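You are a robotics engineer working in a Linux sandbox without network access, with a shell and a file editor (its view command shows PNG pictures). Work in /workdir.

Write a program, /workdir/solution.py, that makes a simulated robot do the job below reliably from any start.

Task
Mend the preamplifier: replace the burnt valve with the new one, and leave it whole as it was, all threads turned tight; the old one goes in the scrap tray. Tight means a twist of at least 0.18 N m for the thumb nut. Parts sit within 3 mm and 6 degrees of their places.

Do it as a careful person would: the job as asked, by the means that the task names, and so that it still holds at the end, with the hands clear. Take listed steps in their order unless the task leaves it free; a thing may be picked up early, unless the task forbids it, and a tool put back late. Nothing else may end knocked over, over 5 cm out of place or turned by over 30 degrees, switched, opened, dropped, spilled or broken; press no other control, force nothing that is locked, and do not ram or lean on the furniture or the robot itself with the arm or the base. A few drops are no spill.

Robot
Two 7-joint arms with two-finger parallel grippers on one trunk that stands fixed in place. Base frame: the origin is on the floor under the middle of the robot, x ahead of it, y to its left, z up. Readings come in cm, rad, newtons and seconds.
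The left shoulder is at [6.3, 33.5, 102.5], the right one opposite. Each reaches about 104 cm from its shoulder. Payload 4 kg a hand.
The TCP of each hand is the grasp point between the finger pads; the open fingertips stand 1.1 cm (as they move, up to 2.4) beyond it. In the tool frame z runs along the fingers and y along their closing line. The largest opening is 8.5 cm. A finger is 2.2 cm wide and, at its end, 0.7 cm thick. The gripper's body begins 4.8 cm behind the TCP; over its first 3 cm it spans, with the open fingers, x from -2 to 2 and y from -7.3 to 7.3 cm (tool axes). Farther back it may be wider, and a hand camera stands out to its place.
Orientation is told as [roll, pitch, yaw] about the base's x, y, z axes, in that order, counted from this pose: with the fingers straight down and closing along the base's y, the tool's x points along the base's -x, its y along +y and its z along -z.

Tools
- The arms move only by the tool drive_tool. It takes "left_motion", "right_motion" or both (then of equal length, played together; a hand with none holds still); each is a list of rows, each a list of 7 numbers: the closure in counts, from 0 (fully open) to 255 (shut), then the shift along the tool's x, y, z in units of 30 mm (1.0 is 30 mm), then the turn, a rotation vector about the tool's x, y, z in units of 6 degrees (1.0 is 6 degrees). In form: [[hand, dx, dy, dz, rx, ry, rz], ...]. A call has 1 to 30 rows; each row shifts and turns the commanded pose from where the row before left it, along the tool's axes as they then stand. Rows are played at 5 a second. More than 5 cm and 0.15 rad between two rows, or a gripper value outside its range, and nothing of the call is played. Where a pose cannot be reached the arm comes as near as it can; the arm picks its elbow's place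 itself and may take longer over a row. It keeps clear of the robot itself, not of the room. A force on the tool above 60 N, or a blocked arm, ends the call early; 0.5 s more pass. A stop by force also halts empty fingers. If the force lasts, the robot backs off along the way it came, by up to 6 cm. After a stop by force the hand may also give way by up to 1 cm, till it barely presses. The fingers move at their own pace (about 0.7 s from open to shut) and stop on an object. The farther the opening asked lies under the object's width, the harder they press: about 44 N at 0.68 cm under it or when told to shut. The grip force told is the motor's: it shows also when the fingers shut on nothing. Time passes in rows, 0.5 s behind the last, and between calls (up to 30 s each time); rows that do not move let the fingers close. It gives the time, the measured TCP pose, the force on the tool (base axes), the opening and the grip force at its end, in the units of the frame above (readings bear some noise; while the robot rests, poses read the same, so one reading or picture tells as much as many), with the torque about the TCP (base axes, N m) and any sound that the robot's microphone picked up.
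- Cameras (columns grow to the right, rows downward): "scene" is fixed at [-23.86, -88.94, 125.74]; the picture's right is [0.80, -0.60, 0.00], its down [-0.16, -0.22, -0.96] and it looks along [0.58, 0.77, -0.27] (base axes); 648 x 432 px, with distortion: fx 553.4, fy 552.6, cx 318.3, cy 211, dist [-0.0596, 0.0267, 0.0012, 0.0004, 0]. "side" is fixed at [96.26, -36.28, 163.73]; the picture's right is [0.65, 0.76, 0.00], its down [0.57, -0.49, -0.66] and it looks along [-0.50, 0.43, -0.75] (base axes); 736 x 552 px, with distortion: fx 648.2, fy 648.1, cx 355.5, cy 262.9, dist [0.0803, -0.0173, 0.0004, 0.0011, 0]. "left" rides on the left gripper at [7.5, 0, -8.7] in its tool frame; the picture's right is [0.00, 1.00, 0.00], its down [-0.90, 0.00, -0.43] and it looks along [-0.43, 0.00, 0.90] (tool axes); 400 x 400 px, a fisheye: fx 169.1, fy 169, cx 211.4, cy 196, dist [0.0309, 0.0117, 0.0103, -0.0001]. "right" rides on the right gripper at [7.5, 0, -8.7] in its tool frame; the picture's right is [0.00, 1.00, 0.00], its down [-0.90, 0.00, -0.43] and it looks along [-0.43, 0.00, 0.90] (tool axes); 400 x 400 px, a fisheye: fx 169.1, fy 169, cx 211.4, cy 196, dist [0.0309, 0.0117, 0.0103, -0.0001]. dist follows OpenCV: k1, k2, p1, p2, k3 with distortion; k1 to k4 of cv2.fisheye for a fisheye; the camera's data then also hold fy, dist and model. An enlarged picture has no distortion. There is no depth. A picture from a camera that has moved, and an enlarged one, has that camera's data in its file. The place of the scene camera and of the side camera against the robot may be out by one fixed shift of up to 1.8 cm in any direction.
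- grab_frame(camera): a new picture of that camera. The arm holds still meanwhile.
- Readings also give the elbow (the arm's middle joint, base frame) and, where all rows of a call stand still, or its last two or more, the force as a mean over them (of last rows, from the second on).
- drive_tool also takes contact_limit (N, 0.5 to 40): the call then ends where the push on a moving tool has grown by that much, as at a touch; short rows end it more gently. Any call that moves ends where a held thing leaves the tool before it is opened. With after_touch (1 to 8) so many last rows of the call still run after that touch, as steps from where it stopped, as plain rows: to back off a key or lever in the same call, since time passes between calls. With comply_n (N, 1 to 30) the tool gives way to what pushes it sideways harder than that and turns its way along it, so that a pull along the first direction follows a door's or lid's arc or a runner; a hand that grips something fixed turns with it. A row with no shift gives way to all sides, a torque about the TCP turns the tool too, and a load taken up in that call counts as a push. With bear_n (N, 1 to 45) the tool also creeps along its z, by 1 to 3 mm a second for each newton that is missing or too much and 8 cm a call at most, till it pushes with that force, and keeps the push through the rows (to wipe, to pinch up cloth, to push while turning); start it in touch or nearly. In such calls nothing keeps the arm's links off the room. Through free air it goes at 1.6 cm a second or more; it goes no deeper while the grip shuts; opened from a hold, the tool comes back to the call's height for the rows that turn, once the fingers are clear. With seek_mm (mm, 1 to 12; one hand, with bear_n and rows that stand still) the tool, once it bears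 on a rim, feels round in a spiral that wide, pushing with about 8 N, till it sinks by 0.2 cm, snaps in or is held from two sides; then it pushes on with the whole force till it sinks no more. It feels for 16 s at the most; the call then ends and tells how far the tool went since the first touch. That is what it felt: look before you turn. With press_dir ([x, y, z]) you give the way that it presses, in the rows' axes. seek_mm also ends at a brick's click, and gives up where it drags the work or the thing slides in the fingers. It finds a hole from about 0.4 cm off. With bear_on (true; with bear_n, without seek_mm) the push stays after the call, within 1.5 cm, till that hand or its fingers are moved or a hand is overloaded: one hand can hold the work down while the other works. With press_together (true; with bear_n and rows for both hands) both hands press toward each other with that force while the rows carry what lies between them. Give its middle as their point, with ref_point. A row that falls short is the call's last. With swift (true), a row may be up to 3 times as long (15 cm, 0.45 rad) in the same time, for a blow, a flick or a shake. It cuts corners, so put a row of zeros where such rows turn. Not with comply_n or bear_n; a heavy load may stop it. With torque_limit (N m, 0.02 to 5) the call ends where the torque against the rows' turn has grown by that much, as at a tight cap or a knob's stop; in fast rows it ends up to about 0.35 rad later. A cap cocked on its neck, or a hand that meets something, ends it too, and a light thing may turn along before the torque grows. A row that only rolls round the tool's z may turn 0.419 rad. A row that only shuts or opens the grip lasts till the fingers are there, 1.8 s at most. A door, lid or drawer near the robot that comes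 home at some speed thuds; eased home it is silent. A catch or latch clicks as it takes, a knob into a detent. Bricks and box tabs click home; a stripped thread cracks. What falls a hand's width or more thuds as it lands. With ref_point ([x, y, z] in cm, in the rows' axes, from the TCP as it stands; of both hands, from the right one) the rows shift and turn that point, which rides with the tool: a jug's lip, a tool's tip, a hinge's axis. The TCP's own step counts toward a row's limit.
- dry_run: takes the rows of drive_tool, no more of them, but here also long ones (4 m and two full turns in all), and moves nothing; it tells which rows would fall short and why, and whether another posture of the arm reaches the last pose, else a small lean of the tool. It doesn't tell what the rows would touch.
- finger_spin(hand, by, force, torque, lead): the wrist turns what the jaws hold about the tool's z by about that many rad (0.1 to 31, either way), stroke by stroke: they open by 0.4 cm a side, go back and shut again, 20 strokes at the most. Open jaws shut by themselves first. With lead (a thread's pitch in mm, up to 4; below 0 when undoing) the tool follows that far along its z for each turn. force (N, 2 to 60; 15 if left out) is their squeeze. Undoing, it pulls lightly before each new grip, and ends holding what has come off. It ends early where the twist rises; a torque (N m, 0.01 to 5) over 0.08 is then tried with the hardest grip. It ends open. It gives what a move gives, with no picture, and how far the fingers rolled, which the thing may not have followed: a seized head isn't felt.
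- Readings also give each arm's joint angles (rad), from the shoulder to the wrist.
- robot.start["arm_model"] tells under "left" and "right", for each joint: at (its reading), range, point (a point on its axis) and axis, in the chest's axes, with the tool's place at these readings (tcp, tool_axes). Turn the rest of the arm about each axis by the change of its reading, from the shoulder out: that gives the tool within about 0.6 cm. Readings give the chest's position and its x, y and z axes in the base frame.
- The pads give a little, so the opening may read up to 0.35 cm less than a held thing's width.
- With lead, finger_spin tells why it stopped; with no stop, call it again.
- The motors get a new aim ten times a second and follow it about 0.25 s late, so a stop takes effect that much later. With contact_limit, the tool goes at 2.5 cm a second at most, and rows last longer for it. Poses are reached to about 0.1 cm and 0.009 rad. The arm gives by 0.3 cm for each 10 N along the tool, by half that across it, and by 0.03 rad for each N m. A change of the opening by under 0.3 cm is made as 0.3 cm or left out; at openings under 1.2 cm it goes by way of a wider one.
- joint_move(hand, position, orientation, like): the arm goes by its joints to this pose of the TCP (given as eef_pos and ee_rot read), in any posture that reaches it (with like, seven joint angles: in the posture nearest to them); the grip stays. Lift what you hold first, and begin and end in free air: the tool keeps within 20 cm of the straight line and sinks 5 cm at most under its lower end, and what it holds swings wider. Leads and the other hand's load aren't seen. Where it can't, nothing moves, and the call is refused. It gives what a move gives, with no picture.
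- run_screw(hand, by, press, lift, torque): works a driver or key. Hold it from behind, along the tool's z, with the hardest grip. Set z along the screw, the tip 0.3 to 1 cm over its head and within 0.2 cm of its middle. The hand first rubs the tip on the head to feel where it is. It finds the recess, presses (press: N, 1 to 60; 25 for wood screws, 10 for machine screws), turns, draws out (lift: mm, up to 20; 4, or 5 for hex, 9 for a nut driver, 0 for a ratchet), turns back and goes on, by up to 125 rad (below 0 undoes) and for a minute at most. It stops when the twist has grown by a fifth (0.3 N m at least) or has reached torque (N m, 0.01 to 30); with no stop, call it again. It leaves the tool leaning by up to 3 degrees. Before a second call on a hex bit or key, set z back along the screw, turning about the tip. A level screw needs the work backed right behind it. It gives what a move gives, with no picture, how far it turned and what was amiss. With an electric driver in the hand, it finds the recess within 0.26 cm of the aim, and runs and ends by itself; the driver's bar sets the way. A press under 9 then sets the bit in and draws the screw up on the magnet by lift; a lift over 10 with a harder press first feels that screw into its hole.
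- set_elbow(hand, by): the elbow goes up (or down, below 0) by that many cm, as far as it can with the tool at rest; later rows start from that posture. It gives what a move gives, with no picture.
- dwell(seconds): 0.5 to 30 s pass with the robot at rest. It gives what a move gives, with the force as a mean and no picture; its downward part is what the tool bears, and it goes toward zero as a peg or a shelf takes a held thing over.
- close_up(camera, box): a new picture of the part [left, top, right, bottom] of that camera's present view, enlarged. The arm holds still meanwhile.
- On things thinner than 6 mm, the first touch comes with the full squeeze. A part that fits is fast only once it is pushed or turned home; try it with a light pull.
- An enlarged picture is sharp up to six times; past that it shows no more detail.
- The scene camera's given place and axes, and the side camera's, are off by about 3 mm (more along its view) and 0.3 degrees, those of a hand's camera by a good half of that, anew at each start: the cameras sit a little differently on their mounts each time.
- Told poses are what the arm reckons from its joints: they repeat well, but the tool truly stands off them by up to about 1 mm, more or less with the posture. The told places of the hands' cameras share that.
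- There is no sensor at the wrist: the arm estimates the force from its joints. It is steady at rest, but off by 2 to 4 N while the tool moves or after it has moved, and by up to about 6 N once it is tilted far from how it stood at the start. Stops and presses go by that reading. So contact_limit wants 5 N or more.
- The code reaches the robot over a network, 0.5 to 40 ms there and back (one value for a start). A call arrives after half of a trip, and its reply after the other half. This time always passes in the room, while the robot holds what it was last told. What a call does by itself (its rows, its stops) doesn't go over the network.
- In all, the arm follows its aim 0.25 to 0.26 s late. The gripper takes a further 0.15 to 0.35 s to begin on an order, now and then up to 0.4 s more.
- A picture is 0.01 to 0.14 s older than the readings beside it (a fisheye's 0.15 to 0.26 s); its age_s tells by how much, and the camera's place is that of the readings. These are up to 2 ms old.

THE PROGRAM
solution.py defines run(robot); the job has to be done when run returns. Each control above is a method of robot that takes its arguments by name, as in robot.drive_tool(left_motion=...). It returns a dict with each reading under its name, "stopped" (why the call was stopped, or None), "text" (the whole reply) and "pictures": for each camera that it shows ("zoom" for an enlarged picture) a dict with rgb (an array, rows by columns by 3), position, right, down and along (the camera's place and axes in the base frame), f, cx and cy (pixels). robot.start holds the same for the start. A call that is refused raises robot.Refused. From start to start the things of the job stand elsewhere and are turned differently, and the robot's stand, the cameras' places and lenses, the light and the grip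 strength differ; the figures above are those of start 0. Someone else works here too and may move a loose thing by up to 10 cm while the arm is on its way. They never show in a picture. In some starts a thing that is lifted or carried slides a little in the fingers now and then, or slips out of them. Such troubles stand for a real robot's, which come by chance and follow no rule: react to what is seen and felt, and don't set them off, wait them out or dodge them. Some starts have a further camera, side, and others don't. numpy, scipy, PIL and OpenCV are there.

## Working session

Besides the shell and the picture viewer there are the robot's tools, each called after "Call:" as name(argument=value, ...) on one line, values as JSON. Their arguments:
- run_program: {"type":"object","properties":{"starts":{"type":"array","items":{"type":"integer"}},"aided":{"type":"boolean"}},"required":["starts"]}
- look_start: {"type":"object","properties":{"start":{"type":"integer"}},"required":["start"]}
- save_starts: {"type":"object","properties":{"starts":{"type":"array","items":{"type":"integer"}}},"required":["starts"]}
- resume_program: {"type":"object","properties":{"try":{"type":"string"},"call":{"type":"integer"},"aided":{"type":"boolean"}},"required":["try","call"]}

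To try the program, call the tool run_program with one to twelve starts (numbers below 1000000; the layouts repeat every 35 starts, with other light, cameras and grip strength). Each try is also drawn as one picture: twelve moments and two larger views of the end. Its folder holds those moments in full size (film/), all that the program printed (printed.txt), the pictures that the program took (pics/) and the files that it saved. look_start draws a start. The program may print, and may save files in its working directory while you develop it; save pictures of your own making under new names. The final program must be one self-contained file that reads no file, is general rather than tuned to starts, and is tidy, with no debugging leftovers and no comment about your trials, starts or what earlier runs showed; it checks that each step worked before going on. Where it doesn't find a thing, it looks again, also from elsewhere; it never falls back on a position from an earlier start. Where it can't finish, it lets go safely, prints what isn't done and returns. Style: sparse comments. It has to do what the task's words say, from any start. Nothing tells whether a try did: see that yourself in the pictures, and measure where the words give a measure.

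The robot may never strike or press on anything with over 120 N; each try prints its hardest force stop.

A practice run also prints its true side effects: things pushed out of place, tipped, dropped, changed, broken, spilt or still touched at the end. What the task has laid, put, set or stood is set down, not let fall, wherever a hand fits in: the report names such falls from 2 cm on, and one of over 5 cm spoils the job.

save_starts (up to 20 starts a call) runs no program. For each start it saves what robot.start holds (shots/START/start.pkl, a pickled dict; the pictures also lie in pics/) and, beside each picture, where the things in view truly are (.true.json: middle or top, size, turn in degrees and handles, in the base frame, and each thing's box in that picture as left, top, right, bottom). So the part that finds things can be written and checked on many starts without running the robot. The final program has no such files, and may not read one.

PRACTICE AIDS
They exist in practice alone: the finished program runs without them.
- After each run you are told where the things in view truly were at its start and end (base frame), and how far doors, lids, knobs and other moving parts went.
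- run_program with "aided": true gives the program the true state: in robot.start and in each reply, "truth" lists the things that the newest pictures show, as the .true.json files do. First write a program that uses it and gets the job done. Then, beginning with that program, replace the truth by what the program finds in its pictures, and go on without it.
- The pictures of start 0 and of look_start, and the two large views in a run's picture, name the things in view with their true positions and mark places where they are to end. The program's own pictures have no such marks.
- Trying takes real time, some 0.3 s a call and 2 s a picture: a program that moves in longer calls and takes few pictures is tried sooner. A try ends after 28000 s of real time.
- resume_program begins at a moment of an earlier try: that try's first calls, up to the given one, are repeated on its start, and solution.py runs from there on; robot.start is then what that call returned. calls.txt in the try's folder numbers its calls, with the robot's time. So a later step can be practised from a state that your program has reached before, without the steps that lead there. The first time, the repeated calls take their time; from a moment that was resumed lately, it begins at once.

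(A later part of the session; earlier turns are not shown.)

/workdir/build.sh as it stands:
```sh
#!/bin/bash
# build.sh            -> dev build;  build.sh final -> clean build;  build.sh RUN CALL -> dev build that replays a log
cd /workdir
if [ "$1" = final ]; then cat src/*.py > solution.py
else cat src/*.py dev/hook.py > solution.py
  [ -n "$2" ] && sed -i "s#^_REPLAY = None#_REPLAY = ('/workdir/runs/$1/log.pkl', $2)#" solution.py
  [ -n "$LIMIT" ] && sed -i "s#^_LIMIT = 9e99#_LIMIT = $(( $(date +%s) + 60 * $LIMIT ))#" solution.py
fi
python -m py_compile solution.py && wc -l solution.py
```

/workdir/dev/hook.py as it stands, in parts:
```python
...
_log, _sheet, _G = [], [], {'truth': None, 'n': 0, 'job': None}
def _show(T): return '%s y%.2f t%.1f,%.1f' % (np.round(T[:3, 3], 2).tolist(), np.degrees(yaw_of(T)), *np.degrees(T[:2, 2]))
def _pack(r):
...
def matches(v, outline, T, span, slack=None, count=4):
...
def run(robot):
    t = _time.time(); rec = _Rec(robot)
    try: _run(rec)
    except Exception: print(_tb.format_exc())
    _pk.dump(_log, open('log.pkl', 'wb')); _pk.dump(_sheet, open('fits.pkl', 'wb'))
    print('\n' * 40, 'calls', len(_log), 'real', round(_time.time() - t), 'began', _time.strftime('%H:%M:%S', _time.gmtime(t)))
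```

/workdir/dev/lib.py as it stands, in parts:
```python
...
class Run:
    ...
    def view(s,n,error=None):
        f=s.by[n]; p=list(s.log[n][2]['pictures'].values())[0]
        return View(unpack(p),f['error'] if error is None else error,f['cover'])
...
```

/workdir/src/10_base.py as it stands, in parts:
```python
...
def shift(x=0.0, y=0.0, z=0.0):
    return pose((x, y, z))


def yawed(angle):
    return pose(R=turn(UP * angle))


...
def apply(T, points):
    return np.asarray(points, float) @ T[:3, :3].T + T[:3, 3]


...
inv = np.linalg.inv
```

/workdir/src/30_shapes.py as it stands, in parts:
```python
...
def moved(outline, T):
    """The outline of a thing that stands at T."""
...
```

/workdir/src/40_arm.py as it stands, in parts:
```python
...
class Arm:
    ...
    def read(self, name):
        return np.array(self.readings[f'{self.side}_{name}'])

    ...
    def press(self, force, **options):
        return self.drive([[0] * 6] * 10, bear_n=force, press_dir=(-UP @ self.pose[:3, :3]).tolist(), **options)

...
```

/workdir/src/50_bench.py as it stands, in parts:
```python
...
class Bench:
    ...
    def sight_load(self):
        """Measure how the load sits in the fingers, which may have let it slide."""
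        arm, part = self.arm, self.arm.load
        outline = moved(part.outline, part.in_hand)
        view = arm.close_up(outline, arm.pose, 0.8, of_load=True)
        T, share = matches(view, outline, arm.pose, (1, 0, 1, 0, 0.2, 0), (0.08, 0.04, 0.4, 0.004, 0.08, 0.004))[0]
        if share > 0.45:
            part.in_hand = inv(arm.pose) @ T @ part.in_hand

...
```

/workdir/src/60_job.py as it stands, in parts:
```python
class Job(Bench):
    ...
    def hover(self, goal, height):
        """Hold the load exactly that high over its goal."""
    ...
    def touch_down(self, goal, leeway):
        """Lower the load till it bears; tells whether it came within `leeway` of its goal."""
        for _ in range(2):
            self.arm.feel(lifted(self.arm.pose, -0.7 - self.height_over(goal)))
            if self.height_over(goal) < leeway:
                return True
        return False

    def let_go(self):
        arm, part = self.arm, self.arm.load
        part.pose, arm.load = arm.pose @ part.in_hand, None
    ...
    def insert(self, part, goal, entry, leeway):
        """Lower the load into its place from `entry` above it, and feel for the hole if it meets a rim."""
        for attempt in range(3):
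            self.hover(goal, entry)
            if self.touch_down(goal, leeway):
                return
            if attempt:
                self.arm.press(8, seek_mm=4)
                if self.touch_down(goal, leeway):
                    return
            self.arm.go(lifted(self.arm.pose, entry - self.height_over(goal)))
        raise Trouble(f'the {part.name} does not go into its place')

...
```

```bash
cd /workdir && cat dev/lib.py dev/t11.py dev/ev.py dev/lg.py; ls runs | tail -20; nproc
```

```text
import pickle,sys,glob,time
for _f in sorted(glob.glob('/workdir/src/*.py')): exec(compile(open(_f).read(),_f,'exec'))
def overlay(view,outline,T,label='',size=500):
    s=size/view.rgb.shape[1]
    im=cv2.resize(view.rgb[...,::-1],None,fx=s,fy=s,interpolation=cv2.INTER_CUBIC)
    m=cv2.resize(view.mask(),im.shape[1::-1])
    im[(m>.2)&(m<.8)]=(255,0,255)
    if outline is not None:
        for p in (trace(view,outline,T)[0]+.5)*s-.5:
            if np.abs(p).max()<5000: cv2.circle(im,(int(p[0]*16),int(p[1]*16)),16,(0,255,0),-1,cv2.LINE_AA,4)
    cv2.putText(im,label,(3,14),0,.5,(0,255,255),1)
    out=np.zeros((size,size,3),np.uint8); out[:im.shape[0]]=im[:size]
    return out
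def sheet(ims,cols=3,name='v/m.png'):
    ims=list(ims)
    while len(ims)%cols: ims.append(ims[0]*0)
    cv2.imwrite(name,np.vstack([np.hstack(ims[i:i+cols]) for i in range(0,len(ims),cols)]))
def show(T): return '%s yaw %.2f tilt %.2f,%.2f'%(np.round(T[:3,3],3),np.degrees(yaw_of(T)),*np.degrees(T[:2,2]))
def unpack(p): return {**p,'rgb':cv2.imdecode(p['rgb'],1)}
class Run:
    def __init__(s,name):
        s.log=pickle.load(open(f'/workdir/runs/{name}/log.pkl','rb')); s.fits=pickle.load(open(f'/workdir/runs/{name}/fits.pkl','rb')); s.by={f['n']:f for f in s.fits}
    def view(s,n,error=None):
        f=s.by[n]; p=list(s.log[n][2]['pictures'].values())[0]
        return View(unpack(p),f['error'] if error is None else error,f['cover'])
    def truth(s,n,name): return [t for t in s.log[n][2].get('truth') or [] if t['name']==name and 'centre' in t]
def score(v,edges,T,blur=1.0):
    px,nr,_=trace(v,lambda e:edges,T)
    return np.log1p(v.edge_strength(px[None],nr[None,:,::-1]*(1,-1),blur)/.03).mean()
def peaks(xs,ys,k=3):
    ys=np.array(ys); i=[j for j in range(1,len(ys)-1) if ys[j]>ys[j-1] and ys[j]>=ys[j+1]]; i.sort(key=lambda j:-ys[j])
    return ' '.join('%.2f(%.1f)'%(xs[j],ys[j]) for j in i[:k])
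exec(open('dev/lib.py').read())
r=Run('019_start0'); ims=[]
for n,o in ((109,nut_outline),(144,nut_outline),(238,burnt_outline),(271,valve_outline),(282,valve_outline),(201,bar_outline),(325,bar_outline),(329,bar_outline),(172,cage_outline),(367,cage_outline),(371,cage_outline)):
    f=r.by[n]; v=r.view(n); ih=r.by[{282:271,329:325,371:367}.get(n,n)]['in_hand']
    out=moved(o,ih)
    m=matches(v,out,f['tool'],(1,0,1,0,0.2,0),(0.08,0.04,0.4,0.004,0.08,0.004))
    print(n,[ '%.2f %s'%(s,show(inv(f['tool'])@T)) for T,s in m[:2]])
    ims.append(overlay(v,out,m[0][0],str(n),420))
for n,o in ((69,nut_outline),(72,nut_outline),(91,nut_outline),(94,nut_outline),(121,nut_outline),(124,nut_outline),(385,nut_outline),(216,burnt_outline),(220,burnt_outline),(252,valve_outline),(256,valve_outline),(182,bar_outline),(186,bar_outline),(300,bar_outline),(305,bar_outline),(154,cage_outline),(158,cage_outline)):
    f=r.by[n]; v=r.view(n); yaw=.1*(o in (bar_outline,cage_outline))
    T,s=matches(v,o,f['T'],(1,1,0,0,0,yaw),(1,1,.3,0,0,yaw))[0]
    ray=T[:3,3]-v.eye; P=shift(*(ray*(f['T'][2,3]-T[2,3])/ray[2]))@T
    print(n,o.__name__,round(s,2),show(T),'|',show(P))
    if n in (94,): ims.append(overlay(v,o,T,str(n),420))
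sheet(ims,4)
import sys,re,glob,os
# ev.py BATCH : events worth a look
for d in sorted(glob.glob('runs/%s*'%sys.argv[1])):
    f=d+'/log.txt' if os.path.exists(d+'/log.txt') else d+'/printed.txt'
    print('==',d); n=0; spins=[]
    for l in open(f):
        m=re.search(r'#(\d+)',l)
        if m: n=int(m[1])
        l=re.sub(r' t-?0\.0,-?0\.0| y-?0\.00| q\[.*?\]| tilt0','',l.strip()).replace(', ',',')
        if ' finge ' in l:
            spins.append(re.search(r'rolled=(\S+)',l)[1][:5]+('T' if 'twist' in l else 'H' if 'too hard' in l else 'O' if 'come off' in l else '?' if 'stopped' in l else '')); continue
        s=re.search(r'share \[([\d.]+)',l); show=False
        if s and float(s[1])<0.62 and 'hunt:' not in l: show=True
        if l.startswith('LOC') and 'False' in l: show=True
        if 'sight_load' in l:
            m=re.search(r'moved \[(.*?)\](?: y\S+)?(?: t(\S+),)?',l); v=[abs(float(x)) for x in m[1].split(',')]
            show|=max(v)>0.3 or abs(float(m[2] or 0))>3
        if re.search('Trouble|Not done|Error|seek|Traceback',l) or ('heard' in l and not re.search('heard=(pop|snap)$',l)) or ('stopped' in l and 'as much as was asked' not in l) or ('stopped' in l and "8.0}" in l): show=True
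        if show: print('  ',n,l[:190])
    print('   spins',' '.join(spins))
import sys,re
# lg.py run [from to] [all]
L=open('runs/%s/printed.txt'%sys.argv[1]).read().split('\n'); lo,hi=(int(sys.argv[2]),int(sys.argv[3])) if len(sys.argv)>3 else (0,9999); n=0
for l in L:
    m=re.search(r'#(\d+)',l)
    if m: n=int(m[1])
    if not l.strip() or not lo<=n<=hi: continue
    if l.startswith('   #') and sys.argv[-1]!='all' and not re.search('stopped|heard|bear',l): continue
    l=re.sub(r' t-?0\.0,-?0\.0','',l); l=re.sub(r' y-?0\.00','',l); l=l.replace(', ',',').replace(' tilt0','').replace('contact_limit','cl').replace("'",'')
    if sys.argv[-1]!='all': l=re.sub(r' q\[.*?\]','',l)
    print(l.strip()[:230])
005_start0
006_start0
007_start0
008_start0
009_start0
010_start0
012_start0
013_start0
014_start0
015_start0
016_start0
017_start0
018_start0
019_start0
020_start0
020_start12
020_start18
020_start25
020_start3
020_start32
2
```

```bash
cd /workdir && cat > dev/t12.py <<'E'
exec(open('dev/lib.py').read())
O={'left nut':nut_outline,'right nut':nut_outline,'cage':cage_outline,'clamp bar':bar_outline,'new valve':valve_outline,'burnt valve':burnt_outline}
for s in (0,3,12,18,25,32):
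    r=Run('020_start%d'%s); print('==',s)
    for f in r.fits:
        n=f['n']; ts=[t for t in r.log[n][2].get('truth') or [] if 'foot_top_z' in t]
        if f['who']=='sight_target' and f['load'] in ('left nut','right nut','new valve'):
            c=[t for t in ts if t['name']=='preamplifier chassis']
            if not c: continue
            A=shift(*c[0]['centre'][:2],c[0]['foot_top_z'][0])@yawed(np.radians(c[0]['yaw']))@shift(y=-1.9)
            p=(inv(A)@f['F'])[:3,3]; tx={'left nut':-8.2,'right nut':8.2,'new valve':4.5}[f['load']]
            e=A[:3,:3]@np.r_[p[0]-tx,p[1],0]
            print('  ',n,'target err in tool',np.round(f['tool'][:3,:3].T@e,2),round(f['share'],2))
        if f['who']=='sight_load' and f['load'] in ('left nut','right nut','new valve'):
            v=r.view(n); ih=inv(f['F'])@f['P']; 
            out=moved(O[f['load']],ih)
            T,sh=matches(v,out,f['tool'],(1,0.15,1,0,0.2,0),(0.08,0.15,0.4,0.004,0.08,0.004))[0]
            P=T@ih
            t=min(ts,key=lambda t: np.linalg.norm(np.r_[t['centre'][:2],t['foot_top_z'][1]]-P[:3,3]))
            tr=apply(inv(f['tool']),np.r_[t['centre'][:2],t['foot_top_z'][1]])
            print('  ',n,f['load'],'old %.2f'%f['share'],np.round((inv(f['tool'])@f['P'])[:3,3],2),'new %.2f'%sh,np.round((inv(f['tool'])@P)[:3,3],2),'true',np.round(tr,2))
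E
python dev/t12.py
```

```text
== 0
   141 left nut old 0.85 [-0.05 -0.01  1.06] new 0.82 [-0.05 -0.02  1.07] true [ 0.02 -0.02  0.93]
   145 left nut old 0.81 [-0.03 -0.05  1.08] new 0.86 [-0.04 -0.07  1.09] true [ 0.08 -0.04  0.84]
   209 right nut old 0.78 [-0.06 -0.01  1.17] new 0.77 [-0.05 -0.02  1.16] true [-0.    0.05  1.02]
   213 right nut old 0.81 [-0.09  0.01  1.1 ] new 0.79 [-0.09  0.02  1.11] true [ 0.02 -0.03  0.9 ]
   370 new valve old 0.85 [-0.04 -0.02 -1.55] new 0.88 [-0.04 -0.03 -1.53] true [-0.11  0.06 -1.8 ]
   376 target err in tool [ 0.15 -0.04  0.  ] 0.97
   382 new valve old 0.80 [-0.04 -0.03 -1.6 ] new 0.80 [-0.04 -0.03 -1.6 ] true [-0.09 -0.01 -1.84]
   524 left nut old 0.81 [-0.07 -0.01  0.99] new 0.83 [-0.06 -0.02  0.99] true [-0.01 -0.01  0.95]
   529 target err in tool [-0.04  0.03 -0.  ] 0.98
   534 left nut old 0.83 [-0.08 -0.01  1.03] new 0.83 [-0.08 -0.    1.03] true [-0.01 -0.04  0.94]
   644 right nut old 0.77 [-0.02  0.01  1.08] new 0.76 [-0.03  0.01  1.08] true [ 0.02 -0.01  0.98]
   649 target err in tool [ 0.03 -0.09 -0.  ] 0.99
   654 right nut old 0.81 [-0.01  0.01  1.01] new 0.80 [-0.01  0.01  1.01] true [ 0.06 -0.04  0.91]
== 3
   91 left nut old 0.60 [0.   0.01 1.31] new 0.83 [-0.02  0.09  1.38] true [ 0.06 -0.04  1.19]
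   95 left nut old 0.57 [-0.01  0.04  1.33] new 0.83 [-0.02  0.09  1.37] true [ 0.15 -0.07  1.18]
   164 right nut old 0.50 [-0.    0.01  1.38] new 0.83 [-0.04  0.09  1.43] true [ 0.09 -0.01  1.19]
   168 right nut old 0.52 [-0.02  0.02  1.4 ] new 0.80 [-0.03  0.1   1.4 ] true [0.17 0.01 1.24]
   318 new valve old 0.92 [-0.01  0.02 -1.5 ] new 0.91 [-0.01  0.04 -1.54] true [ 0.03  0.   -1.58]
   324 target err in tool [-0.15 -0.1  -0.  ] 0.99
   329 new valve old 0.91 [-0.03  0.02 -1.44] new 0.92 [-0.03  0.01 -1.45] true [ 0.08  0.12 -1.63]
   478 left nut old 0.48 [-0.04 -0.    0.99] new 0.73 [-0.01  0.15  0.95] true [ 0.01 -0.02  1.04]
   483 target err in tool [-0.16  0.15 -0.  ] 0.99
   489 left nut old 0.48 [-0.06  0.    0.99] new 0.73 [-0.04  0.15  1.  ] true [-0.01 -0.02  1.06]
   596 right nut old 0.68 [-0.09 -0.01  0.94] new 0.67 [-0.08 -0.02  0.93] true [-0.12  0.14  1.09]
   601 target err in tool [-0.14 -0.05 -0.  ] 0.97
   607 right nut old 0.71 [-0.09  0.02  0.93] new 0.74 [-0.09  0.03  0.93] true [-0.12  0.1   1.1 ]
== 12
   115 left nut old 0.78 [-0.04  0.03  1.31] new 0.83 [-0.04  0.05  1.31] true [0.05 0.05 1.25]
   119 left nut old 0.87 [-0.04  0.03  1.35] new 0.87 [-0.04  0.03  1.35] true [0.13 0.12 1.21]
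   184 right nut old 0.52 [-0.04  0.02  1.28] new 0.86 [-0.04  0.11  1.28] true [-0.09 -0.01  1.11]
   188 right nut old 0.43 [-0.04  0.04  1.28] new 0.83 [-0.05  0.14  1.29] true [-0.07  0.06  1.15]
   352 new valve old 0.95 [ 0.01  0.04 -1.67] new 0.96 [ 0.01  0.05 -1.66] true [ 0.24 -0.07 -1.61]
   358 target err in tool [-0.15  0.05  0.  ] 0.99
   363 new valve old 0.90 [ 0.    0.05 -1.63] new 0.90 [ 0.    0.05 -1.63] true [ 0.21 -0.09 -1.68]
   520 left nut old 0.76 [-0.08  0.02  1.11] new 0.78 [-0.05  0.03  1.02] true [-0.13  0.    1.16]
   525 target err in tool [-0.05  0.02 -0.  ] 0.99
   530 left nut old 0.79 [-0.1   0.03  1.13] new 0.79 [-0.1   0.04  1.12] true [-0.09  0.07  1.24]
   659 right nut old 0.47 [0.03 0.02 1.16] new 0.79 [-0.    0.12  1.25] true [-0.03 -0.01  1.1 ]
   665 target err in tool [ 0.18  0.13 -0.  ] 0.97
   671 right nut old 0.69 [0.03 0.05 1.2 ] new 0.84 [0.   0.11 1.28] true [-0.01  0.04  1.19]
== 18
   123 left nut old 0.84 [-0.08  0.    1.15] new 0.85 [-0.08  0.01  1.15] true [-0.05 -0.04  1.17]
   127 left nut old 0.85 [-0.09 -0.01  1.25] new 0.85 [-0.09 -0.01  1.25] true [ 0.04 -0.07  1.06]
   196 right nut old 0.77 [-0.08  0.    1.26] new 0.77 [-0.08  0.    1.25] true [-0.   -0.02  1.23]
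   200 right nut old 0.80 [-0.11 -0.02  1.25] new 0.82 [-0.11 -0.03  1.24] true [-0.02  0.08  1.19]
   359 new valve old 0.83 [ 0.61  0.01 -1.4 ] new 0.85 [ 0.61  0.02 -1.4 ] true [ 0.47 -0.01 -1.26]
   365 target err in tool [-0.01  0.01 -0.  ] 0.99
   371 new valve old 0.88 [ 0.6   0.01 -1.28] new 0.87 [ 0.59  0.01 -1.39] true [ 0.61  0.   -1.22]
   511 left nut old 0.75 [0.02 0.02 1.17] new 0.74 [0.02 0.03 1.17] true [-0.09 -0.07  1.33]
   517 target err in tool [-0.03  0.01  0.  ] 1.0
   522 left nut old 0.75 [0.02 0.01 1.17] new 0.73 [0.02 0.01 1.17] true [-0.04 -0.02  1.34]
   629 right nut old 0.79 [-0.04  0.    1.09] new 0.80 [-0.04  0.    1.09] true [ 0.01 -0.02  1.15]
   634 target err in tool [-0.02  0.   -0.  ] 0.99
   639 right nut old 0.84 [-0.06 -0.    1.13] new 0.84 [-0.06 -0.    1.13] true [ 0.08 -0.03  1.14]
== 25
   93 left nut old 0.63 [-0.    0.01  1.08] new 0.84 [-0.04  0.07  1.18] true [ 0.06 -0.03  1.1 ]
   97 left nut old 0.57 [0.01 0.02 1.13] new 0.80 [-0.02  0.09  1.22] true [0.03 0.05 1.15]
   163 right nut old 0.70 [-0.02  0.02  1.17] new 0.80 [-0.03  0.06  1.21] true [ 0.06 -0.04  1.13]
   167 right nut old 0.76 [-0.02  0.05  1.21] new 0.83 [-0.03  0.07  1.23] true [0.1  0.02 1.09]
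   313 new valve old 0.92 [-0.03  0.04 -1.44] new 0.93 [-0.02  0.06 -1.43] true [-0.08  0.   -1.47]
   319 target err in tool [0.   0.01 0.  ] 0.99
   324 new valve old 0.76 [-0.02  0.04 -1.42] new 0.75 [-0.02  0.04 -1.42] true [-0.01  0.   -1.45]
   466 left nut old 0.76 [0.02 0.03 1.24] new 0.83 [0.01 0.05 1.25] true [0.05 0.03 1.09]
   472 target err in tool [0.03 0.05 0.  ] 0.95
   477 left nut old 0.82 [0.02 0.02 1.3 ] new 0.82 [0.02 0.02 1.29] true [0.07 0.02 1.14]
   586 right nut old 0.80 [-0.06  0.01  1.16] new 0.80 [-0.06  0.01  1.15] true [-0.05 -0.04  1.21]
   592 target err in tool [-0.  0. -0.] 1.0
   597 right nut old 0.81 [-0.08  0.01  1.23] new 0.81 [-0.08  0.01  1.24] true [-0.02  0.02  1.19]
== 32
   118 left nut old 0.47 [-0.01  0.    1.34] new 0.75 [ 0.01 -0.11  1.27] true [0.11 0.01 1.21]
   122 left nut old 0.43 [-0.01 -0.01  1.36] new 0.68 [-0.   -0.15  1.33] true [ 0.04 -0.01  1.19]
   225 right nut old 0.73 [-0.03  0.02  0.96] new 0.80 [-0.01  0.04  0.93] true [ 0.13 -0.    0.87]
   230 right nut old 0.74 [-0.03  0.02  0.94] new 0.79 [-0.04  0.04  1.  ] true [ 0.13 -0.03  0.97]
   388 new valve old 0.94 [ 0.01 -0.02 -1.64] new 0.94 [ 0.01 -0.03 -1.63] true [ 0.12 -0.07 -1.66]
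   393 target err in tool [-0.01  0.06  0.  ] 0.98
   398 new valve old 0.73 [ 0.02 -0.02 -1.57] new 0.73 [ 0.02 -0.02 -1.57] true [ 0.1  -0.03 -1.7 ]
   547 left nut old 0.74 [ 0.   -0.05  1.03] new 0.83 [ 0.01 -0.07  1.03] true [-0.11 -0.04  1.13]
   552 target err in tool [ 0.2  -0.11  0.  ] 0.99
   558 left nut old 0.82 [ 0.   -0.04  1.01] new 0.81 [ 0.01 -0.04  1.01] true [-0.09 -0.03  1.12]
   671 right nut old 0.83 [-0.05 -0.    1.13] new 0.82 [-0.05 -0.    1.13] true [ 0.03 -0.06  1.06]
   676 target err in tool [-0.14  0.14 -0.  ] 0.97
   681 right nut old 0.86 [-0.07  0.02  1.13] new 0.88 [-0.06  0.02  1.13] true [0.06 0.   1.09]
   690 right nut old 0.84 [-0.07  0.02  1.15] new 0.84 [-0.06  0.02  1.14] true [ 0.08 -0.06  1.04]
```

```bash
cd /workdir && python - <<'E'
import re
p='src/50_bench.py'; s=open(p).read()
s=s.replace("(1, 0, 1, 0, 0.2, 0), (0.08, 0.04, 0.4, 0.004, 0.08, 0.004))[0]","(1, 0.15, 1, 0, 0.2, 0), (0.08, 0.12, 0.4, 0.004, 0.08, 0.004))[0]")
open(p,'w').write(s)
p='src/60_job.py'; s=open(p).read()
s=s.replace("""        for attempt in range(3):
            self.hover(goal, entry)
            if self.touch_down(goal, leeway):
                return
            if attempt:
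                self.arm.press(8, seek_mm=4)
                if self.touch_down(goal, leeway):
                    return
""","""        for _ in range(2):
            self.hover(goal, entry)
            if self.touch_down(goal, leeway):
                return
            self.arm.press(8, seek_mm=4)
            if self.touch_down(goal, leeway):
                return
""")
open(p,'w').write(s)
p='dev/hook.py'; s=open(p).read()
s=s.replace("def _show(T)","""_print = print
def print(*a):
    line = ' '.join(map(str, a))
    with open('log.txt', 'a') as f: f.write(line + '\\n')
    if line.startswith(('Trouble', 'Not done', 'Traceback', 'calls')): _print(line)
def _show(T)""",1)
s=s.replace("print('\\n' * 40, 'calls'","print('calls'")
open(p,'w').write(s)
p='dev/lg.py'; s=open(p).read()
s=s.replace("L=open('runs/%s/printed.txt'%sys.argv[1])","import os\nf='runs/%s/log.txt'%sys.argv[1]\nL=open(f if os.path.exists(f) else f.replace('log.txt','printed.txt'))")
open(p,'w').write(s)
E
LIMIT=110 ./build.sh; df -h /workdir | tail -1; du -sh runs/020_start0
```

```text
1263 solution.py
/dev/vda        252G  2.2G   79G   3% /
67M	runs/020_start0
```

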